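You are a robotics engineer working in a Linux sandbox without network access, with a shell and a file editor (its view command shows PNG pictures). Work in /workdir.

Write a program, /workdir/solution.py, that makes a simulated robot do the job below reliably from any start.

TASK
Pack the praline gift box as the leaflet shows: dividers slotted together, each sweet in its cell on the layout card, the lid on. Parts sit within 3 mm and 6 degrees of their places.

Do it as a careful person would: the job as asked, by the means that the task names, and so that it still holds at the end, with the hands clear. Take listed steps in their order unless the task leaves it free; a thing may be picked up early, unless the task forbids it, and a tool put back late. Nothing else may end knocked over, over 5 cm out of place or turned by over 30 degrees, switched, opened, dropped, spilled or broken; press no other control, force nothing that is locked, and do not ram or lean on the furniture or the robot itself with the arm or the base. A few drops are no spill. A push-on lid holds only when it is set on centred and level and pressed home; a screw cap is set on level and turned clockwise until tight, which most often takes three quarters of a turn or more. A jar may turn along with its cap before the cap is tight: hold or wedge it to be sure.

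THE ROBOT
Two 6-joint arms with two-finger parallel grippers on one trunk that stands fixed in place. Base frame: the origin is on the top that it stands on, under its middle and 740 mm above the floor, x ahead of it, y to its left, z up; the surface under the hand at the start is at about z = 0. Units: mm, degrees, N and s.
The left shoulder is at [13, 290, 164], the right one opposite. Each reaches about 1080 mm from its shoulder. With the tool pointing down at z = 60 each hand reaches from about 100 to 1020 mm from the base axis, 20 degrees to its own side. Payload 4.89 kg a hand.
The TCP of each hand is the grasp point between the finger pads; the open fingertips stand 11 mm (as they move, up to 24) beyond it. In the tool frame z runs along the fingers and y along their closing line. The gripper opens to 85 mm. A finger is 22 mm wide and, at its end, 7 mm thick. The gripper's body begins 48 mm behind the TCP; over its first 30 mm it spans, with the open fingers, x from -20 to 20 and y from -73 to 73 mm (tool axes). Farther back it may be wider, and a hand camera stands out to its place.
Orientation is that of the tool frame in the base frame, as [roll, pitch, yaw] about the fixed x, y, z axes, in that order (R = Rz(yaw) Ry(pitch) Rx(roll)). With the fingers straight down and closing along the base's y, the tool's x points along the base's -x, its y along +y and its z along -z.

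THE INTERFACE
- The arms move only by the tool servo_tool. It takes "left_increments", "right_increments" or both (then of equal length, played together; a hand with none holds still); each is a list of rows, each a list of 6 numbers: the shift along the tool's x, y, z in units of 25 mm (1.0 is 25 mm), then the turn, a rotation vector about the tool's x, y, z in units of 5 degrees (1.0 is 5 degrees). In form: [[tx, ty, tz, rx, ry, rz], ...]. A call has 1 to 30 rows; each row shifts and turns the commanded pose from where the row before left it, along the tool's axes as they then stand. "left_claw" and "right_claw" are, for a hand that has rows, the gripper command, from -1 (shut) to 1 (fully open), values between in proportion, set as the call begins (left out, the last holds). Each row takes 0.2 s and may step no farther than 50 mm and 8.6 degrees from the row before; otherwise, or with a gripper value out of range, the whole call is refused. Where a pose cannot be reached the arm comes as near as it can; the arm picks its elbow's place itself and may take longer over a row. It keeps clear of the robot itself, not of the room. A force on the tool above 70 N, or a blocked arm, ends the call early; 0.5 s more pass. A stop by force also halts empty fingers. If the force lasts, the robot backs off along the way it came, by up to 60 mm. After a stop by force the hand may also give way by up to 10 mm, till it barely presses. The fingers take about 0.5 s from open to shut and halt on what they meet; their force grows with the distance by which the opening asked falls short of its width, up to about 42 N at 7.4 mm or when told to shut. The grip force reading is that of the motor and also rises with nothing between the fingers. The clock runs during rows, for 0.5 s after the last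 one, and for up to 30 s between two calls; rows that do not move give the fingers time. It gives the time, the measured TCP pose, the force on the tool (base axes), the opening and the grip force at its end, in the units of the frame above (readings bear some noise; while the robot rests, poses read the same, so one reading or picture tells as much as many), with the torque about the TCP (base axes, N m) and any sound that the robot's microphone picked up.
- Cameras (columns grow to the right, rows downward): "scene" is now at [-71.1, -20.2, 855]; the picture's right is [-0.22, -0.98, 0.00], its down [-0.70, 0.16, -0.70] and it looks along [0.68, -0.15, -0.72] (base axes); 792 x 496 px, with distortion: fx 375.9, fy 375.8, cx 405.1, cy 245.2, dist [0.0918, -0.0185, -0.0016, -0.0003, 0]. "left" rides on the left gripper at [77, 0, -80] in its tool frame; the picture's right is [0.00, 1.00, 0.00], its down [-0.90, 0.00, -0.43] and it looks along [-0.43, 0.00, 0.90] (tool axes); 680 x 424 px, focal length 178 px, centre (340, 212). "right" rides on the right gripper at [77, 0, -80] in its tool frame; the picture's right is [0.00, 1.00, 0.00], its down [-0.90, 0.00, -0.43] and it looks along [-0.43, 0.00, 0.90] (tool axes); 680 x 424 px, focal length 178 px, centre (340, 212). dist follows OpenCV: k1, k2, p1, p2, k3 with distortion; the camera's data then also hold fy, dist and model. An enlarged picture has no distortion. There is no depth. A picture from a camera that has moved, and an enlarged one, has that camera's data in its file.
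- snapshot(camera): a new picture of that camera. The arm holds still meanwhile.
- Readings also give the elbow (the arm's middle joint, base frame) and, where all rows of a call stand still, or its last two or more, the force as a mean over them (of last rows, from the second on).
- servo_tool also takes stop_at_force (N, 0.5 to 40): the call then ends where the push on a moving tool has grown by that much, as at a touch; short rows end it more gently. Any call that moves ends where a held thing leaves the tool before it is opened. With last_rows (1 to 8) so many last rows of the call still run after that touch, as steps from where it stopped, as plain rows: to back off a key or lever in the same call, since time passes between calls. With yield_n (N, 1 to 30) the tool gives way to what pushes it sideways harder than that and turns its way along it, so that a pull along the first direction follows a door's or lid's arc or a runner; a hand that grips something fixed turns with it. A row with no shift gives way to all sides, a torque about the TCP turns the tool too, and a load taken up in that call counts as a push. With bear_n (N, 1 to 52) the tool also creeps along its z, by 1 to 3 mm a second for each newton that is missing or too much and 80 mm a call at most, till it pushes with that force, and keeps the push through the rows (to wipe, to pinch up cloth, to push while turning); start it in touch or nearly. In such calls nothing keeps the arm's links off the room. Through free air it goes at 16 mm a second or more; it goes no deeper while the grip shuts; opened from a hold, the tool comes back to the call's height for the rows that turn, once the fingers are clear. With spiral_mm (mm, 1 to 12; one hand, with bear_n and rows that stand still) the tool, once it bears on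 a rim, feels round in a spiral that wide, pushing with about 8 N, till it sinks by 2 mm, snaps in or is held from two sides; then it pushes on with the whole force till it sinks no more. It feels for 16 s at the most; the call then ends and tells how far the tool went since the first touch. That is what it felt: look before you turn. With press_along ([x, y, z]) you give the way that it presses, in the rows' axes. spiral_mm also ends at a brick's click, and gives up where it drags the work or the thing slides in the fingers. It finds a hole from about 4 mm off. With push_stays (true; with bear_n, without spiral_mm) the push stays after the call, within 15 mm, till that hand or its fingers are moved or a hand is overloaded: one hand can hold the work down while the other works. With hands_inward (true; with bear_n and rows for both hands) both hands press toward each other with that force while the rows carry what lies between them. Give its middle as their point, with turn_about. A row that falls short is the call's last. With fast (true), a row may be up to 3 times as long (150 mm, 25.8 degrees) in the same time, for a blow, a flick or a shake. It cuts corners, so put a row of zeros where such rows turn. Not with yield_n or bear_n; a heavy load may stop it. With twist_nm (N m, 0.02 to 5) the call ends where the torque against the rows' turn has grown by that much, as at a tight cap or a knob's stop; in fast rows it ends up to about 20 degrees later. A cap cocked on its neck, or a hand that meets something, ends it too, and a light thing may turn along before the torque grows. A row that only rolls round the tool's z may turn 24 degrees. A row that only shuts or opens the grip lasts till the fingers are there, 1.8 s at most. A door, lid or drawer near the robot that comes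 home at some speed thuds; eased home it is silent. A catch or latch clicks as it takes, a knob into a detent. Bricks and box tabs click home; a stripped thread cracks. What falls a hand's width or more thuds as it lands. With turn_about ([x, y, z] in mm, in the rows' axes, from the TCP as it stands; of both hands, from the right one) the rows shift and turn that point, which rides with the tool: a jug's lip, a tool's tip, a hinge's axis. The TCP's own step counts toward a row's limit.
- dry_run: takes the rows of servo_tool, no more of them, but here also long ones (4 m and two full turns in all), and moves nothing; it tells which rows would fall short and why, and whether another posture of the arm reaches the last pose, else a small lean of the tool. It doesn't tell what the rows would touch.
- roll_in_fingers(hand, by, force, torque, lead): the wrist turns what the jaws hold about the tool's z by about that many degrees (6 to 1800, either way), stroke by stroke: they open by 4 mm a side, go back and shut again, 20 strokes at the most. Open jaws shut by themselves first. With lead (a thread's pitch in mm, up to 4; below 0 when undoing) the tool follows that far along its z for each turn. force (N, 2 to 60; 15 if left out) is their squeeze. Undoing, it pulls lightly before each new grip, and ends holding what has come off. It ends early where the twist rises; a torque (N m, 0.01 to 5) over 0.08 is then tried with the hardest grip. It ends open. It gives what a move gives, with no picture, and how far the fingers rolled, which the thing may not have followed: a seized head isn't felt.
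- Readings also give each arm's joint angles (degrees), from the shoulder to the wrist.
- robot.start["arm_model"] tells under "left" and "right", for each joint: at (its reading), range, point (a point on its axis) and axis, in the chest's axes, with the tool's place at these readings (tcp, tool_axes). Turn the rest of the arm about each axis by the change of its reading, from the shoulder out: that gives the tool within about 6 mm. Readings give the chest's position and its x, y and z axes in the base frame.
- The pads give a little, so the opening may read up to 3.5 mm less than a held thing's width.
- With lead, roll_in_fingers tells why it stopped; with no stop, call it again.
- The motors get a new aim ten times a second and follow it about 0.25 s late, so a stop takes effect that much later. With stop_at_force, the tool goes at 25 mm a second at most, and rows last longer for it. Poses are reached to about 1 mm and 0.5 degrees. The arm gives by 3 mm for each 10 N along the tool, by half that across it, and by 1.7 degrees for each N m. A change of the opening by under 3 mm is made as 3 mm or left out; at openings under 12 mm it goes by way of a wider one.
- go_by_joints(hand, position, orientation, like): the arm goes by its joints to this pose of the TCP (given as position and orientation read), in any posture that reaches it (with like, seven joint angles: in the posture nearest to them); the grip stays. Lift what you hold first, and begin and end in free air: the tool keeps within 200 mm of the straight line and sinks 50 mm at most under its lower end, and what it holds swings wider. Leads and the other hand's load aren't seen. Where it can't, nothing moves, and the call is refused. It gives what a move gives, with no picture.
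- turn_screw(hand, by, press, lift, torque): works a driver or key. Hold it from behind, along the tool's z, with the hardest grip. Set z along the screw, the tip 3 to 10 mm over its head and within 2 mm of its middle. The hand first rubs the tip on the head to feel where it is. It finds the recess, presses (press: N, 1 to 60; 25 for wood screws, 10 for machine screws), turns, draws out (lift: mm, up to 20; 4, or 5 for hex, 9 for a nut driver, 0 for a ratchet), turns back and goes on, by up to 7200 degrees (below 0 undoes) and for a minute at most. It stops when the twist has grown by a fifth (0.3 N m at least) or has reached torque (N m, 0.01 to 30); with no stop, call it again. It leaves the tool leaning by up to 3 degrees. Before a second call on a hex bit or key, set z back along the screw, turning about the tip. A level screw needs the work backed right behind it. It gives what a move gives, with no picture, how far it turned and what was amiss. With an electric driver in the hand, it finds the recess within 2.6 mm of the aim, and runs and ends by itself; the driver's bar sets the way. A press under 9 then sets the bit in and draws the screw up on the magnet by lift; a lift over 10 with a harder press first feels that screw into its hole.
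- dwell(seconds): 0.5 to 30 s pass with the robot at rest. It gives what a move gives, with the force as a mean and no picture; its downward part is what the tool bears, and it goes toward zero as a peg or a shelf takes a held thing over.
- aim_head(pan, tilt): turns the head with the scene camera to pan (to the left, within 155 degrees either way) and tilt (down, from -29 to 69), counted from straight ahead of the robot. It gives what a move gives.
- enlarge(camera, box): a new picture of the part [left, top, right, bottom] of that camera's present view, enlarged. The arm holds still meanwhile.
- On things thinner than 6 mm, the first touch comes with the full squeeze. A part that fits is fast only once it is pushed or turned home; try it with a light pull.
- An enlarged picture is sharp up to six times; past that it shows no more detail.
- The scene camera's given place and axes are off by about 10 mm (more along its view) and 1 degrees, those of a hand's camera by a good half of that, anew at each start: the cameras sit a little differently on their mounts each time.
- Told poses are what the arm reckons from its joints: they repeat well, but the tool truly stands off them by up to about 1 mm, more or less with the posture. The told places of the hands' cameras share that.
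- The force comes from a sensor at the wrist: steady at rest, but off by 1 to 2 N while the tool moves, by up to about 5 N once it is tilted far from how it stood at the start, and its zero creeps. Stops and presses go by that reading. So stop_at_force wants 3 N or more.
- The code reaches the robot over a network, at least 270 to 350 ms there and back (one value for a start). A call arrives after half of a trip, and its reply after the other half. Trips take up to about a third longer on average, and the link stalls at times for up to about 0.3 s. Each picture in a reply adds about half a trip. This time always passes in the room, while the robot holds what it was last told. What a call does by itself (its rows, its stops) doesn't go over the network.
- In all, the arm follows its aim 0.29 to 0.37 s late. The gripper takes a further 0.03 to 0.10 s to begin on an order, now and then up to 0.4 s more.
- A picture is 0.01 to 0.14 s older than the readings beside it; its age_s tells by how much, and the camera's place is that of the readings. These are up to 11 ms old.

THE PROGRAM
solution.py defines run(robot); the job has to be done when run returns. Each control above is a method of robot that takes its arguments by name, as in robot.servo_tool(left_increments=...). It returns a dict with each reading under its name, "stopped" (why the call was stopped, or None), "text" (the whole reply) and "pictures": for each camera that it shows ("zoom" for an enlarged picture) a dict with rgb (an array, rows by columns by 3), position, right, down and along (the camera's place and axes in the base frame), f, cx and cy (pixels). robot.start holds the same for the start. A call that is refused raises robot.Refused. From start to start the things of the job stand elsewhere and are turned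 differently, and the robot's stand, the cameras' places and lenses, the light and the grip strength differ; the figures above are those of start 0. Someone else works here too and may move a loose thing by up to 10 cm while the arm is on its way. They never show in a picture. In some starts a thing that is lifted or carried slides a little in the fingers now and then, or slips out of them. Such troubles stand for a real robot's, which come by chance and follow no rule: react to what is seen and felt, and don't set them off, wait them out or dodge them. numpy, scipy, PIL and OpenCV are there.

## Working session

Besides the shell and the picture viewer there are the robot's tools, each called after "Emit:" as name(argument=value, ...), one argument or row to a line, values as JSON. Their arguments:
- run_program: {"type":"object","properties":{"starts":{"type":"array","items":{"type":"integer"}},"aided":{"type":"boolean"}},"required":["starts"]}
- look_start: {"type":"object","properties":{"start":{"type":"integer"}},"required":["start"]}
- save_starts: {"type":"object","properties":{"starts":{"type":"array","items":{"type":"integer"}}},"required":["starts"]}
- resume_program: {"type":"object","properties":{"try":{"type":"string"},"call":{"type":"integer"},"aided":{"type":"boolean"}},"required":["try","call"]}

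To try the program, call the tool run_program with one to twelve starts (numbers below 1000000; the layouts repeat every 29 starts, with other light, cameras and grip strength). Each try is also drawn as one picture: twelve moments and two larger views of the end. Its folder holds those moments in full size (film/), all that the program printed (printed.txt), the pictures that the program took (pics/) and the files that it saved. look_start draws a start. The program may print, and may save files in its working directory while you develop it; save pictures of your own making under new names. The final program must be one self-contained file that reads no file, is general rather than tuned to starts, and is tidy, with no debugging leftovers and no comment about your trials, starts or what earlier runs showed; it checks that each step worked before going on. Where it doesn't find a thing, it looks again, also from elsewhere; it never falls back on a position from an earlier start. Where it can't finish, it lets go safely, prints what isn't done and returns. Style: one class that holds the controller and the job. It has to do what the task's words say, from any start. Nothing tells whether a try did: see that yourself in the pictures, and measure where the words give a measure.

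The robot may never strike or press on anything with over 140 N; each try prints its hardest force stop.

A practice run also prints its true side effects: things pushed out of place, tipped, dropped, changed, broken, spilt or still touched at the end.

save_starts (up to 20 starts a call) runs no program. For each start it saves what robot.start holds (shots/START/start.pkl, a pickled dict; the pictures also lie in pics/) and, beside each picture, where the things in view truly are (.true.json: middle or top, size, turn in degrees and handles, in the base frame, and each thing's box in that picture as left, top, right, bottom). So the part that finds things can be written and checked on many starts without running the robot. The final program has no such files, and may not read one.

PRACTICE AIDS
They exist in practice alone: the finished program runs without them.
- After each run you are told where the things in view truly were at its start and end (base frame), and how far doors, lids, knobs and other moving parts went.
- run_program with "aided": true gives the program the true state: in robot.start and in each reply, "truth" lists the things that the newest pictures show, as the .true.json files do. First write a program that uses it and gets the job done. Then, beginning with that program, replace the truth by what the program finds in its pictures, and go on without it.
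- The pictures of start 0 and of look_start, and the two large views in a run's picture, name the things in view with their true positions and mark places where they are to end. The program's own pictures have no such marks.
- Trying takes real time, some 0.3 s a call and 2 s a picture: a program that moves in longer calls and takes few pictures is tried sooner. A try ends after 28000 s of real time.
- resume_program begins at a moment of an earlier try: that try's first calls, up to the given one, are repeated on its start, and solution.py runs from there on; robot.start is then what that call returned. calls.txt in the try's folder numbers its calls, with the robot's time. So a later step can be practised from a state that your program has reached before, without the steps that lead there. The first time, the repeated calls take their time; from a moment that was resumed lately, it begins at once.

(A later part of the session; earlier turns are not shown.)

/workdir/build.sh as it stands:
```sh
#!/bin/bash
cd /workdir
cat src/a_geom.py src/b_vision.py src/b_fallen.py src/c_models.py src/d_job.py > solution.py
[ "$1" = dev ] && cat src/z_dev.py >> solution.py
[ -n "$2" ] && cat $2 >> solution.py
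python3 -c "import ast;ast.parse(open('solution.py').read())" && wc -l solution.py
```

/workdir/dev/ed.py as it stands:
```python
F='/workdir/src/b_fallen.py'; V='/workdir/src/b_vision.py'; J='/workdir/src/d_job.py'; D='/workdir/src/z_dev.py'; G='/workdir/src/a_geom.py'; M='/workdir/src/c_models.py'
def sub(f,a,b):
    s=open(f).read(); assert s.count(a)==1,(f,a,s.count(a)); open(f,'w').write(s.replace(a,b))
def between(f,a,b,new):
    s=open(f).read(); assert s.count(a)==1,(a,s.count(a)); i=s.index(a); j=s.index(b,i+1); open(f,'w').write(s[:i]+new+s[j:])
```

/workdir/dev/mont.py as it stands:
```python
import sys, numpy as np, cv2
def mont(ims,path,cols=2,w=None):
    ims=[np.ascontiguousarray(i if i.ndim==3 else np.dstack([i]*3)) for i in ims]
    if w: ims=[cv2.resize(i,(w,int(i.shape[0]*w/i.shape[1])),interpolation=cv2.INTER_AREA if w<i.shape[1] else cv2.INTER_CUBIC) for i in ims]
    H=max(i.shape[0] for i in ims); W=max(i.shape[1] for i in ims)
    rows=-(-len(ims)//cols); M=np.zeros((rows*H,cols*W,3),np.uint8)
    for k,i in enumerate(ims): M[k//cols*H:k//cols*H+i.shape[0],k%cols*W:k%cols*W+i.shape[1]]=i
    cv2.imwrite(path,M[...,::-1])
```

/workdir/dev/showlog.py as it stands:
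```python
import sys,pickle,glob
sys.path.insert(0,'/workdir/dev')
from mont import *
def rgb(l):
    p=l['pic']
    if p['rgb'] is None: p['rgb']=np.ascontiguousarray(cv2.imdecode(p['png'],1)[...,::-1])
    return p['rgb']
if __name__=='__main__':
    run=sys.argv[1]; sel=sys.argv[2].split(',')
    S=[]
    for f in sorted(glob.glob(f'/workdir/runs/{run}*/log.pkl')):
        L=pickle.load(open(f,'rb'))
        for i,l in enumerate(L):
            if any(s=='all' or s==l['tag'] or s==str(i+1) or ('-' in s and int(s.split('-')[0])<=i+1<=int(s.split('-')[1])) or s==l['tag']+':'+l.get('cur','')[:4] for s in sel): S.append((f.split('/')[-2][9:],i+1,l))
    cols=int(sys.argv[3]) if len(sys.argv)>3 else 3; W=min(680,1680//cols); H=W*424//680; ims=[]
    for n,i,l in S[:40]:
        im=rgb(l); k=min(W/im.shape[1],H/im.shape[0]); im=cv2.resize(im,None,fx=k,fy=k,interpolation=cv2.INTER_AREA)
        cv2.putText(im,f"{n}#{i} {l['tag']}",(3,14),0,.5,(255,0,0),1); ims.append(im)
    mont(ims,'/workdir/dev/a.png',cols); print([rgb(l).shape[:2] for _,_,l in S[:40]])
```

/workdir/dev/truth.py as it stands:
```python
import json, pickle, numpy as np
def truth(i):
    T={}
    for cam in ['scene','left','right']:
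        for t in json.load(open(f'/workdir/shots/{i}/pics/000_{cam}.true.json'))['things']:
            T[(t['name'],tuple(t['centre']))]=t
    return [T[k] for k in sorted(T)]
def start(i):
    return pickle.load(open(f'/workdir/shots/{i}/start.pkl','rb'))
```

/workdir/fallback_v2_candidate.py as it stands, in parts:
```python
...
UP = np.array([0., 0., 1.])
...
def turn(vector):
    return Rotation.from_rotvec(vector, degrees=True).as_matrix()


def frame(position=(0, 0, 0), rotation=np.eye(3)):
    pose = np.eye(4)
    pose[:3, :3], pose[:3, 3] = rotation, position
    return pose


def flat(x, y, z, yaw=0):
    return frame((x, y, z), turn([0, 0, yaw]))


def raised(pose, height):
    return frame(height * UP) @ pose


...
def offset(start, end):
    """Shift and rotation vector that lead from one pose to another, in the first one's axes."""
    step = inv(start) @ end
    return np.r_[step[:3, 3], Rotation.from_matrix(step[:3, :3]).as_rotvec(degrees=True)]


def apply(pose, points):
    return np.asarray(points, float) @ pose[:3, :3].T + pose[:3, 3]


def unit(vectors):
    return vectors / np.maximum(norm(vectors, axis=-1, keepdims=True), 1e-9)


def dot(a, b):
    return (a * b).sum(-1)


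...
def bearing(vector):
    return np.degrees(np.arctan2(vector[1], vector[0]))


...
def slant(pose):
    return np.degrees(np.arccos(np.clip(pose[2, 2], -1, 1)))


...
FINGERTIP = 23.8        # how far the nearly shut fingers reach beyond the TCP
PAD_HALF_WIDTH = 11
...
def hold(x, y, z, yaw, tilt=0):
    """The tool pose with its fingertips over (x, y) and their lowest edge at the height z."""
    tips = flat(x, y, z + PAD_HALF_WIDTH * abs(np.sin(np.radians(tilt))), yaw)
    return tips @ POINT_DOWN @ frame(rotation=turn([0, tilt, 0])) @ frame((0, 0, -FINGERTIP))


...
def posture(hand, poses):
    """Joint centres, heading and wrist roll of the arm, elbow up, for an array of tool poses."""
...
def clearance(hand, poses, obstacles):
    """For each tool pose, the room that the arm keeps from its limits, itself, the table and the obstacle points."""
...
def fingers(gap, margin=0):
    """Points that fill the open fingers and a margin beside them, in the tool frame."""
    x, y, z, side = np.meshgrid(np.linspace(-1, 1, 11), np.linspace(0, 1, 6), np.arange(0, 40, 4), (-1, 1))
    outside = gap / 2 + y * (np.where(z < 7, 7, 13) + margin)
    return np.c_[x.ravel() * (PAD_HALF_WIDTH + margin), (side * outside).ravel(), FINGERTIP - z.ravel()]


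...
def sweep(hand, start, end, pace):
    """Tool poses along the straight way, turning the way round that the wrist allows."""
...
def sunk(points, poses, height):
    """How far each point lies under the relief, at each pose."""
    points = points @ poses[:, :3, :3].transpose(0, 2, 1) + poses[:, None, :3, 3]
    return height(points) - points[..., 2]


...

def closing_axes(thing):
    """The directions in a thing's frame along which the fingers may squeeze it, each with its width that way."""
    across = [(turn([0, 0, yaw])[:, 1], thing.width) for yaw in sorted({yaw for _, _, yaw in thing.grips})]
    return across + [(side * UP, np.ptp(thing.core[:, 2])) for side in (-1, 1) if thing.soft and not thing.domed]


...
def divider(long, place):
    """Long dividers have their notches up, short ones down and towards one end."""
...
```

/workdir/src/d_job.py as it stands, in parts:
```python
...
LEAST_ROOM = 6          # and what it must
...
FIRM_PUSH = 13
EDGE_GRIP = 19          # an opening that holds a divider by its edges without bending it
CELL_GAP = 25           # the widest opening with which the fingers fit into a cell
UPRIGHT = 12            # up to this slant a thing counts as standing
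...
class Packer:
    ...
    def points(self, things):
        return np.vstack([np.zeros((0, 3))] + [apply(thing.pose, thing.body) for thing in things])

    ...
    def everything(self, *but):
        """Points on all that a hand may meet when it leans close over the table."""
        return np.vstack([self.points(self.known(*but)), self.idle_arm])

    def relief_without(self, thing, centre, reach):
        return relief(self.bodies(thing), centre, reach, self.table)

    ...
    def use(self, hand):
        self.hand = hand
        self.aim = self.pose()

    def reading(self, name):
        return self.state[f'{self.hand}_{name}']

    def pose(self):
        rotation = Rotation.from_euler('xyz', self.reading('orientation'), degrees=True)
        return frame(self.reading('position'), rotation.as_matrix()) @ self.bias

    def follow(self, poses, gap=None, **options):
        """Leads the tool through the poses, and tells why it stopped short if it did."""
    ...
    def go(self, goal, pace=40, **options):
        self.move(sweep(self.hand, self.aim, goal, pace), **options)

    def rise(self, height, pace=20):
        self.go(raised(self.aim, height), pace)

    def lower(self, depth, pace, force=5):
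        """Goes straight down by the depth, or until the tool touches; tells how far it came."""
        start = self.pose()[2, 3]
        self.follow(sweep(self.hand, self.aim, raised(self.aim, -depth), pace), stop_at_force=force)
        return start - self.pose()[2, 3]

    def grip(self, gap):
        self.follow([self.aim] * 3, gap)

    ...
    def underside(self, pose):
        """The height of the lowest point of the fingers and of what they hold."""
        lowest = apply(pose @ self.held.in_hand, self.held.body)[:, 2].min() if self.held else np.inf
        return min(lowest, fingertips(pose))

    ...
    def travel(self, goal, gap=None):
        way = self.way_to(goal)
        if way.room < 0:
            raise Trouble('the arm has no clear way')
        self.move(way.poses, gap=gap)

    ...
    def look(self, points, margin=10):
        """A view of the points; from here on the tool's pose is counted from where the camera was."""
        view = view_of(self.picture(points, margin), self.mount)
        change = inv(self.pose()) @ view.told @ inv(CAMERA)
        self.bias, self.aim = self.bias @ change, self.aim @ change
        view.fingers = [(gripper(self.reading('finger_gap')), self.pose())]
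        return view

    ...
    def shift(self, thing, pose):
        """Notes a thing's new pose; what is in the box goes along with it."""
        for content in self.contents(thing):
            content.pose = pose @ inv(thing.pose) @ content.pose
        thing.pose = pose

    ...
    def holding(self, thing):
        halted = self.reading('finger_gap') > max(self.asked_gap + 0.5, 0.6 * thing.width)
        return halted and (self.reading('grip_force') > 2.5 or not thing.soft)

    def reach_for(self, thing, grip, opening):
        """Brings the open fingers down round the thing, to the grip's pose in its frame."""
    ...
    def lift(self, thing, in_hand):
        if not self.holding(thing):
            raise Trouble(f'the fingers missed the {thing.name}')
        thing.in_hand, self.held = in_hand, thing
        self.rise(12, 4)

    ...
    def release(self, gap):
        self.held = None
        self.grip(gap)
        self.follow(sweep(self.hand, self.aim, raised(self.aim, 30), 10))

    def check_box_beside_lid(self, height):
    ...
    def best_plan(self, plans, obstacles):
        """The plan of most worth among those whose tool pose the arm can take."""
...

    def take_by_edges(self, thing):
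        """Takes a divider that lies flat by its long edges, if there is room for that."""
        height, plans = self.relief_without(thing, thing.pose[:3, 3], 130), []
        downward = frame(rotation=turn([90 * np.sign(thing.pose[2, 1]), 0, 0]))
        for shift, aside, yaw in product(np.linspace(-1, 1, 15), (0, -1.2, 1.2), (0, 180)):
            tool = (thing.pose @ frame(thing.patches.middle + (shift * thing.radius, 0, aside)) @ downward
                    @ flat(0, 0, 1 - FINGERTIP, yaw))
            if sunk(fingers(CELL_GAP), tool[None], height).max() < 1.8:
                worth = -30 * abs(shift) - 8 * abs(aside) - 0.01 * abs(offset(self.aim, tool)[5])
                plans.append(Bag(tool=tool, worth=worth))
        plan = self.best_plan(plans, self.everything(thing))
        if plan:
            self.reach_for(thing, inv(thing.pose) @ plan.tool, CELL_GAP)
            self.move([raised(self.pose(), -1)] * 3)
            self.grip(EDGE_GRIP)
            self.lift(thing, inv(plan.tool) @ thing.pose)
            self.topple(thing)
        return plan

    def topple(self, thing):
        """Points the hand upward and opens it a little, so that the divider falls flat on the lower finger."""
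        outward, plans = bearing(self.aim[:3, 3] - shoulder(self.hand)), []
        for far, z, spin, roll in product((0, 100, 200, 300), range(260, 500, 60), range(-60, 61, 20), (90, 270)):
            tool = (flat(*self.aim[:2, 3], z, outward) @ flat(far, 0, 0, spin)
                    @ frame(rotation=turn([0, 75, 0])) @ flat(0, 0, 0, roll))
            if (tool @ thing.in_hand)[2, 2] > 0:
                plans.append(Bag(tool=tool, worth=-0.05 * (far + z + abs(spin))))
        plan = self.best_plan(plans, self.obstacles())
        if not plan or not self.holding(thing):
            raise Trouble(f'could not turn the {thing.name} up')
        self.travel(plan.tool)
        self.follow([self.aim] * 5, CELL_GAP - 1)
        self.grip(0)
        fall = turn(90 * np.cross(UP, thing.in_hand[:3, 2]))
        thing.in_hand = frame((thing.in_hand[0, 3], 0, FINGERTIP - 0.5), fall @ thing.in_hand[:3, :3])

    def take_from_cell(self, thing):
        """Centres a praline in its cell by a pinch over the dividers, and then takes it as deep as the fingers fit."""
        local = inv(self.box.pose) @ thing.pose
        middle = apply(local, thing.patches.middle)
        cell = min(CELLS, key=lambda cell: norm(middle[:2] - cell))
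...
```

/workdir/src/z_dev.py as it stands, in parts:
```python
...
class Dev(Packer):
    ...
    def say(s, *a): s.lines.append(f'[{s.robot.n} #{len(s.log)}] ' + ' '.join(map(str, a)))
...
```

```bash
cd /workdir; cp -r src src_054; cat > dev/e1.py <<'EOF'
from ed import *
sub(J,"EDGE_GRIP = 19          # an opening that holds a divider by its edges without bending it\n","EDGE_GRIP = 16          # the opening asked for to hold a divider by its long edges\n")
sub(J,"""        return halted and (self.reading('grip_force') > 2.5 or not thing.soft)""","""        return halted and self.reading('grip_force') > 2.5""")
sub(M,"def closing_axes(thing):",'''def edge_grip(thing, along=0, aside=0, yaw=0):
    """The tool pose with the fingertips beside the long edges of a divider that lies flat, level with its underside."""
    downward = frame(rotation=turn([90 * np.sign(thing.pose[2, 1]), 0, 0]))
    return thing.pose @ frame(thing.patches.middle + (along, 0, aside)) @ downward @ flat(0, 0, 1 - FINGERTIP, yaw)


def closing_axes(thing):''')
between(J,"    def take_by_edges(self, thing):","    def topple(self, thing):",'''    def take_by_edges(self, thing):
        """Takes a divider that lies flat by its long edges, or first pushes it to where the fingers reach under them.

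        The fingertips keep off the ground, as they would otherwise wedge on the divider.
        """
        height, plans = self.relief_without(thing, thing.pose[:3, 3], 300), []
        liking_for_depth = self.random.uniform(30, 70)
        for along, aside, yaw in product(np.linspace(-1, 1, 17) * thing.radius, (0, -1.2, 1.2), (0, 180)):
            tool = edge_grip(thing, along, aside, yaw)
            depth = min(-sunk(fingers(CELL_GAP), tool[None], height).max(), 4)
            deep, balanced = depth > 0.8, abs(along) < PAD_HALF_WIDTH - 2
            if depth > -0.8:
                worth = liking_for_depth * deep + 50 * balanced - 0.2 * abs(along) - 8 * abs(aside)
                plans.append(Bag(tool=raised(tool, 0.5 - depth), deep=deep, balanced=balanced,
                                 worth=worth - 0.01 * abs(offset(self.aim, tool)[5])))
        plan = self.best_plan(plans, self.everything(thing))
        if not (plan and plan.deep and plan.balanced) and self.push_over_edge(thing, height):
            return True
        if plan:
            self.reach_for(thing, inv(thing.pose) @ plan.tool, CELL_GAP)
            self.grip(EDGE_GRIP)
            self.lift(thing, inv(plan.tool) @ thing.pose)
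            if plan.balanced:
                self.topple(thing)
        return plan

    def push_over_edge(self, thing, height):
        """Pushes a flat divider along its length till its middle is past the edge of what it lies on, if it can go."""
        middle, plans = apply(thing.pose, thing.patches.middle), []
        for ahead, yaw in product((thing.pose[:3, 0], -thing.pose[:3, 0]), (0, 180)):
            tool = hold(*(middle - (thing.radius + PAD_HALF_WIDTH + 5) * ahead - 0.3 * UP), bearing(ahead) + yaw)
            shifts = np.array([frame(far * unit(ahead * [1, 1, 0])) for far in range(0, 180, 5)])
            blocked = np.maximum(sunk(thing.core, shifts @ raised(thing.pose, 0.8), height).max(1),
                                 sunk(fingers(0), shifts @ tool, height).max(1)) > 0
            depths = -sunk(fingers(CELL_GAP, 3), shifts @ edge_grip(thing), height).max(1)
            for k in np.flatnonzero((depths > 1.2) & ~np.maximum.accumulate(blocked))[:1]:
                last = frame(5 * ahead) @ shifts[k] @ tool
                if clearance(self.hand, [last], self.everything(thing))[0] > LEAST_ROOM:
                    worth = -2 * k - 0.01 * abs(offset(self.aim, tool)[5])
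                    plans.append(Bag(tool=tool, last=last, shift=shifts[k], worth=worth))
        plan = self.best_plan(plans, self.everything(thing))
        if plan:
            self.travel(raised(plan.tool, 20), 0)
            self.look(self.points([thing]))
            self.go(raised(plan.tool, 8), 10)
            if self.lower(self.pose()[2, 3] - plan.tool[2, 3], 2, 3) > 6:
                way = sweep(self.hand, self.aim, frame((plan.last - plan.tool)[:3, 3]) @ self.aim, 5)
                self.follow(way, stop_at_force=5)
                thing.pose = plan.shift @ thing.pose
        return plan

''')
EOF
cd dev && python3 e1.py && cd .. && cat dev/res.py | tail -32 | cut -c1-200; grep -n "fell short\|Trying" runs/055_start179/printed.txt | head; tail -5 runs/055_start179/trace.txt | cut -c1-200
```

```text
S={'hand': 'left', 'mount': [[0.9999729208865392, -0.005712205196907493, -0.004639849720728068, 2.1232003297442485], [0.005712848590646629, 0.9999836736814736, 0.00012542521429105888, -4.8841998627223
class Dev(Dev):
    def survey(s):
        pool=[s.mat,s.box,s.rack,s.leaflet,s.card,*s.to_pack,s.board]
        for t,P in zip(pool,S['poses']): t.pose=np.array(P)
        s.mount,s.table=np.array(S['mount']),S['table']; s.packed=[pool[i] for i in S['packed']]; s.skip=list(s.packed)
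        s.pralines=[[q for q in s.pralines if q.name==n][0] for n in LAYOUT]
        for t,c in zip(s.pralines,CELLS): t.place=flat(*c,FLOOR)
        s.to_pack=[*s.dividers,*s.pralines,s.bar,s.lid]
        s.state=s.robot.dwell(seconds=0.5); s.hand=S['hand']; s.robot.start=dict(s.state,pictures=s.robot.r.snapshot(camera=s.hand)['pictures'])
        idle='left' if s.hand=='right' else 'right'; s.use(idle); s.idle_arm=upper_arm(idle,s.pose()); s.use(S['hand'])
        s.look(s.points([s.box]))
        if S['held'] is not None:
            t=s.held=pool[S['held']]; t.in_hand=np.array(S['in_hand']); t.home=t.pose; s.cur=t.name
            try: s.place(t)
            except Trouble as e: print(e); s.let_go()
1:Trying again: left the tool.
2:Trying again: left the tool.
3:Trying again: the arm fell short.
4:Trying again: could not turn the long divider up.
5:Trying again: the fingers missed the long divider.
6:Trying again: the fingers missed the long divider.
7:Trying again: the fingers missed the long divider.
8:Trying again: the fingers missed the long divider.
9:Trying again: the fingers missed the long divider.
10:Trying again: the fingers missed the long divider.
[515 #192] NOTE found [-94. -29.   1.] slant 91 (true 90 off 1.5)
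[515 #192] NOTE edges
[522 #193] lower 8.2 -> 7.8 [-0.4, 0.0, 0.5]
[524 #193] gap 19 -> 19.5 1.5
[524 #193] LET GO <run_path>.Trouble: the fingers missed the long divider
```

```bash
cd /workdir; grep -n -B8 -A3 "fell short" runs/055_start179/trace.txt | cut -c1-220 | head -50; sed -n 120,173p src/a_geom.py
```

```text
84-[124 #58] LET GO <run_path>.Trouble: left the tool
85-[135 #62] anyhow 4 120 1.19 [363. 159.  21.]
86-[143 #66] anyhow 4 12 1.25 [362. 159.  22.]
87-[143 #66] NOTE found [-72.  14.  19.] slant 69 (true 69 off 1.4)
88-[143 #66] NOTE edges
89-[148 #67] lower 25.0 -> 25.5 [-0.9, -0.5, 0.4]
90-[150 #67] gap 19 -> 19.9 1.7
91-[152 #67] SHORT [  0.  -9. -17.  13.   1.  -7.] [11.5, 30.9, 0.0, 149.5, 273.2, 58.0, -82.0] clock: 309.4 left_position: [415.1, 79.8, 246.9] left_orientation: [87.6, 6.5, 46.2] left_force: [-2.0, 0.6, 2.8] left_torqu
92:[152 #67] LET GO <run_path>.Trouble: the arm fell short
93-[152 #67] NOTE rest [-107.  -27.    7.] slant 90 lean 0
94-[155 #67] lower 17.5 -> 12.9 [-0.8, -0.7, 0.9]
95-[165 #71] anyhow 4 120 1.03 [318. 190.   4.]
    ahead = np.c_[np.cos(heading), np.sin(heading), 0 * heading]
    across = np.cross(UP, ahead)
    link = unit(np.cross(tool, across))
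    wrist = flange - WRIST_LINK * link
    far, high = dot(wrist - base, ahead), wrist[:, 2] - base[2]
    span = np.hypot(far, high)
    bend = (UPPER_ARM ** 2 + span ** 2 - FOREARM ** 2) / (2 * UPPER_ARM * span)
    pitch = (np.arctan2(high, far) + np.arccos(bend.clip(-1, 1)))[:, None]
    elbow = base + UPPER_ARM * (np.cos(pitch) * ahead + np.sin(pitch) * UP)
    nod = np.arctan2(dot(wrist - elbow, ahead), dot(wrist - elbow, UP)) + np.arctan2(dot(tool, ahead), -tool[:, 2])
    back = -poses[:, :3, 0]
    roll = np.degrees(np.arctan2(dot(np.cross(link, back), tool), dot(link, back)))
    slack = np.min([UPPER_ARM + FOREARM - 8 - span, span - LEAST_SPAN, radius - WRIST_OFFSET - 40,
                    norm((poses[:, :3, 3] - 60 * tool - base)[:, :2], axis=1) - LEAST_RADIUS,
                    3 * (170 - abs(roll)), 3 * (268 - np.degrees(nod)), 300 * (0.88 - abs(dot(tool, across)))], axis=0)
    return Bag(base=base + 0 * wrist, elbow=elbow, wrist=wrist, flange=flange, link=link, inward=SIDES[hand] * across,
               heading=np.degrees(heading), roll=roll, slack=slack)


def limbs(hand, poses):
    """Centres and radii of balls that make up the arm at each tool pose, from the shoulder out."""
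    arm = posture(hand, poses)
    inward, forearm_end = arm.inward, arm.wrist - WRIST_OFFSET * arm.inward

    def tool(x, y, z):
        return poses[:, :3] @ np.array([x, y, z, 1.])

    cones = [*[(arm.base + k * inward, arm.elbow + k * inward, 58, 58, 20) for k in (175, 85)],
             *[(arm.elbow + k * inward, forearm_end + k * inward, 56, 42, 18) for k in (-15, 50)],
             (forearm_end - 20 * inward, arm.wrist, 47, 47, 8),
             (arm.wrist - 20 * arm.link, arm.flange, 47, 47, 7),
             (tool(0, 0, -TOOL_LENGTH - 20), tool(0, 0, -105), 47, 42, 8),
             (tool(0, -52, -45), tool(0, 52, -45), 24, 24, 8),
             (tool(30, 0, -100), tool(75, 0, -90), 24, 24, 4)]
    return (np.hstack([np.linspace(start, end, count, axis=1) for start, end, _, _, count in cones]),
            np.hstack([np.linspace(*cone[2:]) for cone in cones]))


def upper_arm(hand, pose):
    """Points round the upper arm, as far off as the robot keeps its other arm."""
    centres, radii = limbs(hand, pose[None])
    around = (radii[0] + 15) * unit(np.array(list(product((-1, 0, 1), repeat=3))))
    return np.vstack([centre + around for centre in centres[0, :20:2]])


def clearance(hand, poses, obstacles):
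    """For each tool pose, the room that the arm keeps from its limits, itself, the table and the obstacle points."""
    poses = np.array(poses)
    centres, radii = limbs(hand, poses)
    distances = np.minimum(KDTree(obstacles).query(centres, distance_upper_bound=110)[0], centres[..., 2] - 10)
    to_itself = norm(centres[:, -12:, None] - centres[:, None, :20], axis=3).min((1, 2)) - radii[0] - radii[-1] - 15
    return np.min([(distances - radii).min(1), to_itself, posture(hand, poses).slack], axis=0)
```

```bash
cd /workdir; sed -n 60,119p src/a_geom.py; cat src/z_dev.py | sed -n 1,123p | cut -c1-170 | head -130
```

```text
def dot(a, b):
    return (a * b).sum(-1)


def wrap(angle, period=360):
    return (angle + period / 2) % period - period / 2


def bearing(vector):
    return np.degrees(np.arctan2(vector[1], vector[0]))


def yaw_of(pose):
    return bearing(pose[:, 0])


def slant(pose):
    return np.degrees(np.arccos(np.clip(pose[2, 2], -1, 1)))


def level(pose):
    return flat(*pose[:3, 3], yaw_of(pose))


# ---------------------------------------------------------------- the arm

SIDES = {'left': -1, 'right': 1}
UPPER_ARM, FOREARM, WRIST_OFFSET, WRIST_LINK, TOOL_LENGTH = 425, 392, 134, 100, 242
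LEAST_SPAN = 155        # from shoulder to wrist, with the elbow folded
LEAST_RADIUS = 205      # from the shoulder's axis to the gripper
FINGERTIP = 23.8        # how far the nearly shut fingers reach beyond the TCP
PAD_HALF_WIDTH = 11
FULL_GAP = 85
LEANS = (-35, 60)       # how far the tool can lean right over the table, with its camera low and high
POINT_DOWN = frame(rotation=np.diag([1., -1., -1.]))
CAMERA = frame((77, 0, -80), turn([0, -25.43, 0]) @ turn([0, 0, 90]))       # in the tool frame, as designed


def shoulder(hand):
    return np.array([60., -420. * SIDES[hand], 164.])


def hold(x, y, z, yaw, tilt=0):
    """The tool pose with its fingertips over (x, y) and their lowest edge at the height z."""
    tips = flat(x, y, z + PAD_HALF_WIDTH * abs(np.sin(np.radians(tilt))), yaw)
    return tips @ POINT_DOWN @ frame(rotation=turn([0, tilt, 0])) @ frame((0, 0, -FINGERTIP))


def press(yaw, tilt):
    """The tool pose that leans out along the yaw, with the lowest edge of its fingertips in the origin."""
    return flat(0, 0, 0, yaw) @ POINT_DOWN @ frame(rotation=turn([0, tilt, 0])) @ frame((PAD_HALF_WIDTH, 0, -FINGERTIP))


def posture(hand, poses):
    """Joint centres, heading and wrist roll of the arm, elbow up, for an array of tool poses."""
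    base, tool = shoulder(hand), poses[:, :3, 2]
    flange = poses[:, :3, 3] - TOOL_LENGTH * tool
    x, y = (flange - base)[:, :2].T
    radius = np.hypot(x, y)
    heading = np.arctan2(y, x) - SIDES[hand] * np.arcsin(np.minimum(WRIST_OFFSET / radius, 1))


# ================================================================ dev harness
import pickle, time, traceback
np.set_printoptions(precision=2, suppress=True, linewidth=200)
ALIAS = {'box': 'gift box', 'lid': 'ribboned lid', 'leaflet': 'praline leaflet'}
_fit = fit
LAST = {}


def fit(*a, **k):
    r = _fit(*a, **k); LAST['fit'] = r; LAST.setdefault('all', []).append(r); return r


_search = search


def search(*a, **k):
    r = _search(*a, **k); LAST['search'] = r[0]; return r


_anyhow = search_anyhow


def search_anyhow(v, th, c, r, *a):
    f = _anyhow(v, th, c, r, *a); LAST['dev'].say('anyhow', len(v), r, f'{f.likeness:.2f}', apply(f.pose, th.patches.middle).round()); return f


class Spy:
    def __init__(s, robot, dev): s.r, s.d, s.start, s.Refused, s.n = robot, dev, robot.start, robot.Refused, 0
    def __getattr__(s, name):
        def call(**k):
            r = getattr(s.r, name)(**k); s.n += 1; s.clock = r.get('clock', 0) or getattr(s, 'clock', 0)
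            s.d.note(r)
            if r.get('stopped') and 'as much as was asked' not in r['stopped']: s.d.say('STOP', r['stopped'])
            if name in ('snapshot', 'enlarge'):
                p = r['pictures']['zoom' if name == 'enlarge' else k['camera']]
                fr = [f.name for f in traceback.extract_stack()[:-1] if f.name not in ('look', 'picture', '<genexpr>', '<listcomp>')]
                s.d.log.append(dict(tag=fr[-1], stack=fr[-4:], n=s.n, pic=p, cam=k['camera'], hand=s.d.hand, pose=s.d.pose(), mount=s.d.mount, gap=s.d.reading('finger_gap
                                    truth=r.get('truth'), cur=s.d.cur, table=s.d.table, held=(s.d.held.in_hand if s.d.held else None), poses=[(t.name, t.pose.copy()) for 
            return r
        return call


class Dev(Packer):
    def __init__(s, robot):
        s.log, s.truth, s.cur, s.lines = [], {}, '', []
        super().__init__(Spy(robot, s)); s.note(robot.start)
    def say(s, *a): s.lines.append(f'[{s.robot.n} #{len(s.log)}] ' + ' '.join(map(str, a)))
    def note(s, r):
        T = r.get('truth') or []
        for n in set(t['name'] for t in T): s.truth[n] = [t for t in T if t['name'] == n]
    def err(s, th, pose=None):
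        pose = th.pose if pose is None else pose
        c = s.truth.get(ALIAS.get(th.name, th.name))
        if not c or pose is None: return ''
        def tp(t):
            P = flat(*t['centre'][:2], t['foot_top_z'][0], t['yaw'])
            return P @ frame((0, -t['size'][1] / 2, 0)) if th.height > 100 else P
        t = min(c, key=lambda t: norm(tp(t)[:2, 3] - pose[:2, 3])); e = offset(tp(t), pose); e[5] = wrap(e[5], getattr(th, 'symmetry', 360) or 1e-3)
        return f"err {e[[0, 1, 2, 5]].round(1)}" + (f" TILT {t['tilt']}" if t['tilt'] else '')
    def candidates(s, view, th, c, r, n):
        f = super().candidates(view, th, c, r, n); s.say('spot' if n > 3 else '  recog', th.name, '; '.join(f'{g.likeness:.2f}+{getattr(g, "worth", 0) - g.likeness:.2f} '
    def measure(s, th, views, *a, **k):
        before = th.pose; LAST['all'] = []; ok = super().measure(th, views, *a, **k); f = max([r for r in LAST['all'] if len(r.outlines) == len(views)] or [LAST['fit']], 
        s.say('measure', th.name, len(views), ok, f'{f.support:.2f}', 'moved', offset(before, f.pose)[[0, 1, 2, 5]].round(1), s.err(th, f.pose), f'slant {slant(f.pose):.1
    def face(s, th, *a):
        r = super().face(th, *a); s.say('face', th.name, np.array(r), s.err(th)); return r
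    def calibrate(s):
        r = super().calibrate(); s.say('mount', offset(np.eye(4), s.mount), 'table', round(s.table, 2)); return r
    def plan_slide(s):
        a, b, p = super().plan_slide(); s.say('NOTE slide', (b - a)[:2, 3].round(), 'swing', round(yaw_of(p) - yaw_of(s.lid.pose))); return a, b, p
    def find_fallen(s, th):
        v = super().find_fallen(th); s.say('NOTE found' if v else 'NOTE NOT FOUND', s.where(th), s.true(th)); return v
    def where(s, th): return f"{apply(inv(s.box.pose) @ th.pose, th.patches.middle).round()} slant {slant(th.pose):.0f}"
    def true(s, th):
        c = s.truth.get(th.name); m = apply(th.pose, th.patches.middle)
        if not c: return ''
        t = min(c, key=lambda t: norm(m - t['centre'])); return f"(true {t['tilt']} off {norm(m - t['centre']):.1f})"
    def plan_rescue(s, th):
        p = super().plan_rescue(th)
        s.say('NOTE rescue', *([] if not p else [f"lean {bearing([-p.tool[2, 2], p.tool[2, 0]]):.0f} open {p.opening:.0f} w {p.width:.1f} bite {bite(th, p.in_hand).share:
    def take_by_edges(s, th): s.say('NOTE edges'); return super().take_by_edges(th)
    def take_from_cell(s, th): s.say('NOTE cell'); return super().take_from_cell(th)
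    def drag(s, a, b, f): s.say('NOTE drag', (b - a)[:2, 3].round()); return super().drag(a, b, f)
    def resting_place(s, th):
        T = super().resting_place(th)
        s.say('NOTE rest', *([] if T is None else [apply(inv(s.box.pose) @ T @ th.in_hand, th.patches.middle).round(), f"slant {slant(T @ th.in_hand):.0f} lean {bearing([
    def grip(s, gap):
        g0 = s.reading('finger_gap'); super().grip(gap)
        if gap < g0 and (gap < 1 or s.reading('grip_force') > 0.25): s.say('gap', round(gap, 1), '->', s.reading('finger_gap'), s.reading('grip_force'))
    def lower(s, depth, *a):
        d = super().lower(depth, *a); s.say('lower', round(depth, 1), '->', round(d, 1), s.reading('force')); return d
    def measure_held(s, view):
        th = s.held; b = th.in_hand; e0 = s.err(th, s.pose() @ b); super().measure_held(view); f = LAST['fit']
        d = f.pose @ b; d = np.r_[apply(inv(s.pose()), d[:3, 3]) - b[:3, 3], offset(s.pose(), f.pose)[3:]]
        s.say('inhand', s.reading('finger_gap'), s.reading('grip_force'), f'{f.support:.2f} slid', d.round(1), s.err(th, s.pose() @ th.in_hand))
    def set_down(s, th, goal, *a):
        s.say('set_down off', offset(goal, s.pose() @ th.in_hand).round(1)); return super().set_down(th, goal, *a)
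    def in_place(s, th):
        r = super().in_place(th); e = offset(s.goal(th), th.pose)[[0, 1, 2, 5]]; pass
        if norm(e[:2]) < 30: s.say('IN PLACE', th.name, r, e.round(1))
        return r
    def follow(s, poses, *a, **k):
        r = super().follow(poses, *a, **k)
        if r == 'the arm fell short': s.say('SHORT', offset(poses[-1], s.pose()).round(), s.reading('joint angles'), s.state['text'][:300].replace('\n', ' '))
        return r
    def let_go(s):
        e = traceback.format_exc().strip().split('\n')[-1]
        if 'NoneType: None' not in e: s.say('LET GO', e)
        super().let_go()
    def work_on(s, th):
        if getattr(s, 'th', None) is not th: s.cur = th.name; s.th = th; s.say('=====', th.name)
        super().work_on(th)


def run(robot):
    d = LAST['dev'] = Dev(robot); t0 = time.time()
    try: d.run()
    finally:
        open('trace.txt', 'w').write('\n'.join(d.lines) + '\n')
        for l in d.log: l['pic'] = dict(l['pic'], rgb=None, png=cv2.imencode('.jpg', l['pic']['rgb'][..., ::-1], [1, 97, cv2.IMWRITE_JPEG_SAMPLING_FACTOR, cv2.IMWRITE_JPE
        pickle.dump(d.log, open('log.pkl', 'wb')); print('calls', d.robot.n, 'pics', len(d.log), 'cpu', round(time.process_time()), 'wall', round(time.time() - t0))
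```

```bash
cd /workdir; ./build.sh dev >/dev/null; cat dev/core.py | head -20; cd dev; cat > t.py <<'EOF'
from core import *
import re
def chk(pos,ori,j):
    P=frame(pos,Rotation.from_euler('xyz',ori,degrees=True).as_matrix())[None]
    a=posture('left',P); tool=P[:,:3,2]
    h=np.radians(a.heading); ahead=np.c_[np.cos(h),np.sin(h),0*h]
    nod=np.degrees(np.arctan2(dot(a.wrist-a.elbow,ahead),dot(a.wrist-a.elbow,UP))+np.arctan2(dot(tool,ahead),-tool[:,2]))
    print(j,'model nod',nod,'slack',a.slack,'roll',a.roll,'heading',a.heading)
chk([415.1,79.8,246.9],[87.6,6.5,46.2],[11.5,30.9,0,149.5,273.2,58,-82])
EOF
python3 t.py; grep -h "SHORT" ../runs/055_start1*/trace.txt | cut -c1-330
```

```text
import sys,glob,pickle
for f in ('a_geom','b_vision','b_fallen','c_models'): exec(open(f'/workdir/src/{f}.py').read())
from mont import *
from truth import *
np.set_printoptions(precision=2,suppress=True,linewidth=200)
def tp(t):
    P=flat(*t['centre'][:2],t['foot_top_z'][0],t['yaw'])
    return P@frame((0,-t['size'][1]/2,0)) if t['name'] in('praline leaflet','layout card') else P
ALIAS={'box':'gift box','lid':'ribboned lid','leaflet':'praline leaflet','mat':'gift box'}
def err(th,pose,T):
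    c=[tp(t) for t in T if t['name']==ALIAS.get(th.name,th.name)]
    if not c: return None
    P=min(c,key=lambda P:norm(P[:2,3]-pose[:2,3])); e=offset(P,pose); e[5]=wrap(e[5],th.period) if th.period>1 else 0; return e
from showlog import rgb
def load(run):
    L=pickle.load(open(glob.glob(f"/workdir/runs/{run}*/log.pkl")[0],"rb"))
    return L
def lv(l):
    rgb(l); v=view_of(l["pic"],l["mount"]); v.fingers=[(gripper(l["gap"]),v.told@inv(CAMERA))] if l["cam"]==l["hand"] else []; v.tool=v.told@inv(CAMERA); v.rgb=l["pic"]["rgb"]; return v
def draw(v,outs=(),pose=None):
[11.5, 30.9, 0, 149.5, 273.2, 58, -82] model nod [-86.92] slack [62.62] roll [82.01] heading [-11.59]
[208 #85] SHORT [-1.  1.  6.  0. -0.  0.] [0.5, 59.4, 0.0, 40.5, 99.9, 90.1, -109.2] clock: 419.9 left_position: [911.0, 279.0, 71.3] left_orientation: [-180.0, -0.1, 70.3] left_force: [0.1, -0.3, -0.9] left_torque: [0.05, 0.01, -0.02] left_finger_gap: 0.0 left_grip_force: 23.4 left_joint angles: [0.5, 59.4, 0.0, 40.5, 99.9, 90.
[231 #94] SHORT [ 0. -0.  6. -0.  0. -0.] [-0.4, 55.4, 0.0, 52.4, 108.1, 90.1, -124.3] clock: 466.2 left_position: [885.0, 292.0, 44.1] left_orientation: [179.8, -0.3, 56.1] left_force: [2.0, 0.8, -0.1] left_torque: [0.13, 0.01, 0.0] left_finger_gap: 0.0 left_grip_force: 23.7 left_joint angles: [-0.4, 55.4, 0.0, 52.4, 108.1, 90.
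[152 #67] SHORT [  0.  -9. -17.  13.   1.  -7.] [11.5, 30.9, 0.0, 149.5, 273.2, 58.0, -82.0] clock: 309.4 left_position: [415.1, 79.8, 246.9] left_orientation: [87.6, 6.5, 46.2] left_force: [-2.0, 0.6, 2.8] left_torque: [0.4, 0.33, 0.17] left_finger_gap: 19.9 left_grip_force: 1.0 left_joint angles: [11.5, 30.9, 0.0, 149.5, 273.2
[485 #185] SHORT [ 0. -0.  6. -0.  0.  0.] [-4.4, 48.6, 0.0, 68.3, 117.2, 90.2, -41.3] clock: 1050.2 left_position: [837.1, 346.0, 25.6] left_orientation: [179.7, 0.0, 143.1] left_force: [-0.2, 1.5, 6.3] left_torque: [0.05, 0.0, -0.03] left_finger_gap: 0.0 left_grip_force: 14.3 left_joint angles: [-4.4, 48.6, 0.0, 68.3, 117.2, 9
```

```bash
cd /workdir; cat > dev/e1.py <<'EOF'
from ed import *
sub(G,"""3 * (170 - abs(roll)), 3 * (268 - np.degrees(nod)), 300 * (0.88 - abs(dot(tool, across)))], axis=0)""",
"""3 * (170 - abs(roll)), 3 * (268 - np.degrees(nod) % 360),
                    300 * (0.88 - abs(dot(tool, across)))], axis=0)""")
sub(J,"""        self.aim = self.pose()
        self.rise(30, 10)
""","""        self.aim = self.pose()
        self.withdraw()
""")
sub(J,"""        self.grip(gap)
        self.follow(sweep(self.hand, self.aim, raised(self.aim, 30), 10))
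""","""        self.grip(gap)
        self.withdraw()
""")
sub(J,"""    def lower(self, depth, pace, force=5):""",'''    def withdraw(self):
        """Draws the hand up from the work; after a press it may come less far than asked."""
        self.follow(sweep(self.hand, self.aim, raised(self.aim, 30), 10))

    def lower(self, depth, pace, force=5):''')
sub(J,"""                thing.pose = plan.shift @ thing.pose
        return plan""","""                thing.pose = plan.shift @ thing.pose
            self.withdraw()
        return plan""")
sub(D,"    def take_from_cell(s, th)","""    def push_over_edge(s, th, h):
        p = super().push_over_edge(th, h); s.say('NOTE push', None if not p else p.shift[:2, 3].round()); return p
    def topple(s, th): s.say('NOTE topple', th.in_hand[:3, 3].round(1)); return super().topple(th)
    def take_from_cell(s, th)""")
EOF
cd dev && python3 e1.py && cd ..; cat > dev/only_div.py <<'EOF'

class Dev(Dev):
    def survey(s):
        super().survey()
        for d in s.dividers: d.fallen = d not in s.packed and slant(d.pose) > 12
    def left_to_pack(s): return [t for t in super().left_to_pack() if t in s.dividers]
EOF
cp dev/res.py dev/res179.py; cat dev/res.py dev/only_div.py > dev/res2.py; ./build.sh dev dev/res2.py
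```

```text
2035 solution.py
```

Emit:
resume_program(
  try="055_start179",
  call=176,
  aided=true,
)

```text
start 179: the program ran to its end; ended at 662 s after 147 calls; force stops 0; side effects: none; picture: runs/064_start179/film.png
truly, at the start (base frame, mm): gift box middle [357.0, 86.0, 11.0], turned -84.0 degrees; long divider middle [372.0, 315.0, 15.0], turned -90.0 degrees; short divider middle [284.0, 315.0, 15.0], turned -90.0 degrees; long divider middle [416.0, 315.0, 15.0], turned -90.0 degrees; short divider middle [328.0, 315.0, 15.0], turned -90.0 degrees; dark praline middle [418.0, -130.0, 16.0], turned -99.0 degrees; white praline middle [354.0, -82.0, 15.0], turned -76.0 degrees; raspberry praline middle [417.0, -191.0, 16.0], turned -94.0 degrees; pistachio praline middle [325.0, -188.0, 15.0], turned -87.0 degrees; foiled praline middle [419.0, -81.0, 16.0], turned -98.0 degrees; blueberry praline middle [322.0, -128.0, 15.0], turned -92.0 degrees; marzipan bar middle [277.0, -149.0, 15.0], turned -90.0 degrees; ribboned lid middle [282.0, 506.0, 26.0], turned -76.0 degrees; praline leaflet middle [615.0, 17.0, 133.0], turned -90.0 degrees; layout card middle [605.0, 427.0, 89.0], turned -106.0 degrees
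truly, at the end (base frame, mm): gift box middle [357.0, 86.0, 11.0], turned -84.0 degrees; long divider middle [376.0, 87.0, 16.0], turned -84.0 degrees; short divider middle [369.0, 107.0, 16.0], turned 6.0 degrees; long divider middle [334.0, 83.0, 16.0], turned 96.0 degrees; short divider middle [373.0, 66.0, 16.0], turned 5.0 degrees; dark praline middle [418.0, -130.0, 16.0], turned -99.0 degrees; white praline middle [354.0, -82.0, 15.0], turned -76.0 degrees; raspberry praline middle [417.0, -191.0, 16.0], turned -94.0 degrees; pistachio praline middle [325.0, -188.0, 15.0], turned -87.0 degrees; foiled praline middle [419.0, -81.0, 16.0], turned -98.0 degrees; blueberry praline middle [322.0, -128.0, 15.0], turned -92.0 degrees; marzipan bar middle [277.0, -149.0, 15.0], turned -90.0 degrees; ribboned lid middle [282.0, 506.0, 26.0], turned -76.0 degrees; praline leaflet middle [615.0, 17.0, 133.0], turned -90.0 degrees
The box is packed and its lid is on.
calls 146 pics 45 cpu 28 wall 386
```

```bash
cd /workdir; grep "NOTE\|gap\|LET\|STOP\|SHORT\|IN PL\|=====" runs/064_start179/trace.txt | cut -c1-170 | head -60
```

```text
[2 #1] ===== long divider
[18 #9] NOTE found [-108.  -27.    1.] slant 90 (true 90 off 1.6)
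[18 #9] NOTE edges
[24 #10] NOTE push [-85.   1.]
[41 #17] SHORT [  83. -153.   -1.   -0.   -0.  142.] [6.5, -44.4, 0.0, 153.3, 108.8, 90.3, 14.7] clock: 449.0 left_position: [217.1, 268.4, 98.5] left_orientation: [179.7
[41 #17] NOTE found [-117. -112.    1.] slant 90 (true 90 off 1.0)
[41 #17] NOTE edges
[46 #18] gap 16 -> 19.9 18.1
[47 #18] NOTE topple [ -0.  -10.   22.1]
[51 #18] gap 0 -> 2.0 31.9
[51 #18] NOTE rest [-107.  -27.   16.] slant 0 lean 0
[73 #26] NOTE found [-105.  -27.   10.] slant 0 (true 0 off 1.6)
[78 #27] gap 0 -> 2.0 31.7
[92 #31] IN PLACE long divider True [-0.2 -0.3 -0.3 -0.2]
[92 #31] ===== short divider
[102 #34] gap 0 -> 2.0 32.0
[116 #38] IN PLACE short divider True [ 0.5 -0.5  0.2 -0.1]
[116 #38] ===== short divider
[126 #41] gap 0 -> 2.0 31.5
[145 #45] IN PLACE short divider True [ 0.4 -0.6  0.1 -0.4]
```

```bash
cd /workdir; cd dev; python3 mkres.py 055_start170 130; cd ..; cp dev/res.py dev/res170.py; cat dev/res.py dev/only_div.py > dev/res2.py; ./build.sh dev dev/res2.py; sed -n '/===== blueberry/,$p' runs/055_start180/trace.txt | grep -v "recog\|spot\|measure\|anyhow" | cut -c1-150 | head -70; cat dev/drop2.py | cut -c1-200
```

```text
resume call 325 packed 2 held None
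2035 solution.py
[1022 #348] ===== blueberry praline
[1030 #351] lower 19.3 -> 19.5 [0.4, 0.9, 0.9]
[1031 #351] gap 22.8 -> 25.2 6.5
[1035 #351] NOTE DROP
[1035 #351] LET GO <run_path>.Trouble: left the tool
[1053 #359] NOTE found [36.  4. 17.] slant 90 (true 90 off 0.5)
[1053 #359] IN PLACE blueberry praline False [  6.5  -6.5  13.4 -29.4]
[1053 #359] NOTE rescue lean -10 open 36 w 24.0 bite 0.23 worth -87
[1057 #360] lower 15.6 -> 15.8 [0.8, 1.0, 1.3]
[1058 #360] gap 19.8 -> 23.9 6.3
[1059 #360] NOTE rest [160.  25.  20.] slant 90 lean 44
[1061 #360] lower 17.9 -> 10.5 [2.6, -0.4, -0.4]
[1079 #368] NOTE found [162.  26.  15.] slant 90 (true 90 off 1.7)
[1079 #368] NOTE rescue lean -30 open 39 w 27.0 bite 0.42 worth 15
[1083 #369] lower 30.8 -> 30.7 [0.7, 0.9, 1.8]
[1084 #369] gap 22.8 -> 25.2 7.4
[1085 #369] NOTE rest [175.  70.  20.] slant 0 lean 59
[1087 #369] lower 17.5 -> 10.7 [1.1, 0.5, -1.8]
[1105 #377] NOTE found [175.  70.  15.] slant 0 (true 0 off 2.0)
[1111 #378] lower 18.6 -> 18.7 [0.6, 0.9, 0.5]
[1112 #378] gap 22.8 -> 25.6 6.4
[1115 #379] inhand 25.6 5.9 0.20 slid [-0.  -0.2  0.  -0.  -0.  -0. ] err [-1.9  1.2  5.6 -3.6] TILT 27
[1117 #380] inhand 25.6 5.9 0.19 slid [-0.  -0.1  0.  -0.  -0.   0. ] err [-1.3  1.6  6.  -3.5] TILT 27
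[1117 #380] set_down off [ 0.2 -0.5 29.1 -0.1  0.2  0. ]
[1118 #380] lower 21.3 -> 2.6 [0.5, 0.9, 1.7]
[1121 #381] inhand 25.6 5.1 0.13 slid [ 0.   0.5  0.  -0.  -0.   0. ] err [-2.4  1.9  7.3 -7.5] TILT 38
[1121 #381] set_down off [ 1.   0.5 30.3  0.3 -0.4  0.1]
[1122 #381] lower 22.5 -> 20.6 [0.0, 1.7, 0.9]
[1135 #387] IN PLACE blueberry praline False [11.4 -4.3  0.1  5.3]
[1140 #388] lower 18.7 -> 18.2 [0.3, 0.9, 0.0]
[1141 #388] gap 22.8 -> 27.5 9.2
[1144 #389] inhand 27.2 7.8 0.33 slid [-0.  -1.8  0.  -0.   0.   0. ] err [ 0.1  0.1 -0.3 -1.8] TILT 1
[1146 #390] inhand 27.2 7.8 0.37 slid [-0.  -1.9 -0.   0.  -0.  -0. ] err [ 0.2  0.3 -0.2 -1.8] TILT 1
[1146 #390] set_down off [ 0.4  0.3 28.9  0.1 -0.1 -0.1]
[1147 #390] lower 22.3 -> 20.7 [0.5, 1.3, 1.3]
[1153 #392] IN PLACE blueberry praline True [-1.   1.6  0.6  3.3]
[1153 #392] ===== marzipan bar
[1162 #395] lower 17.4 -> 17.3 [0.5, 0.8, 0.0]
[1163 #395] gap 16.2 -> 19.3 7.7
[1166 #396] inhand 19.3 7.5 0.82 slid [ 0.   0.1  0.   0.  -0.   0. ] err [1.  0.4 0.5 0.3]
[1166 #396] set_down off [ 0.1 -0.2 28.6  0.2  0.1  0.1]
[1167 #396] lower 20.6 -> 21.2 [1.3, 1.1, -0.6]
[1173 #398] IN PLACE marzipan bar True [ 0.3  0.4  0.3 -0.2]
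[1173 #398] ===== lid
[1182 #402] IN PLACE long divider True [ 0.2  0.4  0.1 -0. ]
[1235 #441] LET GO <run_path>.Trouble: could not find the long divider
[1237 #441] ===== long divider

class Dev(Dev):
    def place(s, t):
        R = s.R = getattr(s, 'R', None) or np.random.default_rng(int(s.box.pose[0, 3] * 100))
        if getattr(t, 'tried', 0) or R.random() > 0.55:
            t.tried = 1; return super().place(t)
        t.tried = 1; a, b = (s.pose() @ t.in_hand)[:3, 3], s.goal(t)[:3, 3]; k = R.choice([0.4, 1])
        for _ in range(300):
            at = b + (a - b) * R.uniform(0, 1) ** 2 + R.uniform(-12, 12, 3)
            P = flat(*at, yaw_of(s.goal(t)) + R.uniform(-25, 25)) @ twist(k * np.r_[0, 0, 0, R.uniform(-30, 30), R.uniform(-40, 40) * (0.3 if t.radius > 30 else 1), 0]) @ inv(t.in_hand)
            P = raised(P, s.headroom([P]) + R.uniform(0, 8) - s.underside(P))
            if clearance(s.hand, [P], s.obstacles())[0] > 15 and s.way_to(P).room > 5: break
        s.travel(P); s.grip(t.width + 14); s.grip(t.width + 14); s.say('NOTE DROP'); raise Trouble('left the tool')
```

Emit:
resume_program(
  try="055_start170",
  call=325,
  aided=true,
)

```text
start 170: the program ran to its end; ended at 1471 s after 384 calls; force stops 0; side effects: none; picture: runs/065_start170/film.png
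truly, at the start (base frame, mm): gift box middle [763.0, 387.0, 11.0], turned 138.0 degrees; long divider middle [879.0, 221.0, 15.0], turned 135.0 degrees; short divider middle [941.0, 283.0, 15.0], turned 135.0 degrees; long divider middle [848.0, 190.0, 15.0], turned 135.0 degrees; short divider middle [910.0, 252.0, 15.0], turned 135.0 degrees; dark praline middle [550.0, 522.0, 16.0], turned 125.0 degrees; white praline middle [604.0, 513.0, 15.0], turned 129.0 degrees; raspberry praline middle [494.0, 546.0, 16.0], turned 135.0 degrees; pistachio praline middle [521.0, 590.0, 15.0], turned 144.0 degrees; foiled praline middle [569.0, 468.0, 16.0], turned 132.0 degrees; blueberry praline middle [588.0, 568.0, 15.0], turned 129.0 degrees; marzipan bar middle [624.0, 597.0, 15.0], turned 143.0 degrees; ribboned lid middle [1077.0, 197.0, 26.0], turned 119.0 degrees; layout card middle [800.0, -17.0, 89.0], turned 169.0 degrees; praline leaflet middle [419.0, 373.0, 133.0], turned 135.0 degrees
truly, at the end (base frame, mm): gift box middle [763.0, 387.0, 11.0], turned 138.0 degrees; long divider middle [752.0, 373.0, 16.0], turned 138.0 degrees; short divider middle [889.0, 297.0, 13.0], turned 18.0 degrees; long divider middle [780.0, 405.0, 16.0], turned 139.0 degrees; short divider middle [910.0, 251.0, 15.0], turned 135.0 degrees; dark praline middle [550.0, 522.0, 16.0], turned 125.0 degrees; white praline middle [604.0, 513.0, 15.0], turned 129.0 degrees; raspberry praline middle [494.0, 546.0, 16.0], turned 135.0 degrees; pistachio praline middle [521.0, 590.0, 15.0], turned 144.0 degrees; foiled praline middle [569.0, 468.0, 16.0], turned 132.0 degrees; blueberry praline middle [588.0, 568.0, 15.0], turned 129.0 degrees; marzipan bar middle [624.0, 597.0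, 15.0], turned 143.0 degrees; ribboned lid middle [1077.0, 197.0, 26.0], turned 119.0 degrees; layout card middle [800.0, -17.0, 89.0], turned 169.0 degrees; stamp body middle [530.0, -601.0, 37.0], turned -45.0 degrees; praline leaflet middle [419.0, 373.0, 133.0], turned 135.0 degrees
Trying again: the fingers missed the short divider.
Trying again: the fingers missed the short divider.
Trying again: the fingers missed the short divider.
Trying again: the fingers missed the short divider.
Trying again: the fingers missed the short divider.
Trying again: the fingers missed the short divider.
Trying again: the fingers missed the short divider.
Trying again: the fingers missed the short divider.
Trying again: the fingers missed the short divider.
Trying again: the fingers missed the short divider.
Trying again: the fingers missed the short divider.
Trying again: the fingers missed the short divider.
Trying again: the fingers missed the short divider.
Trying again: the fingers missed the short divider.
Trying again: the fingers missed the short divider.
Trying again: the fingers missed the short divider.
Gave up: the short divider would not go into its place. Not packed: short divider, short divider.
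calls 383 pics 145 cpu 142 wall 887
```

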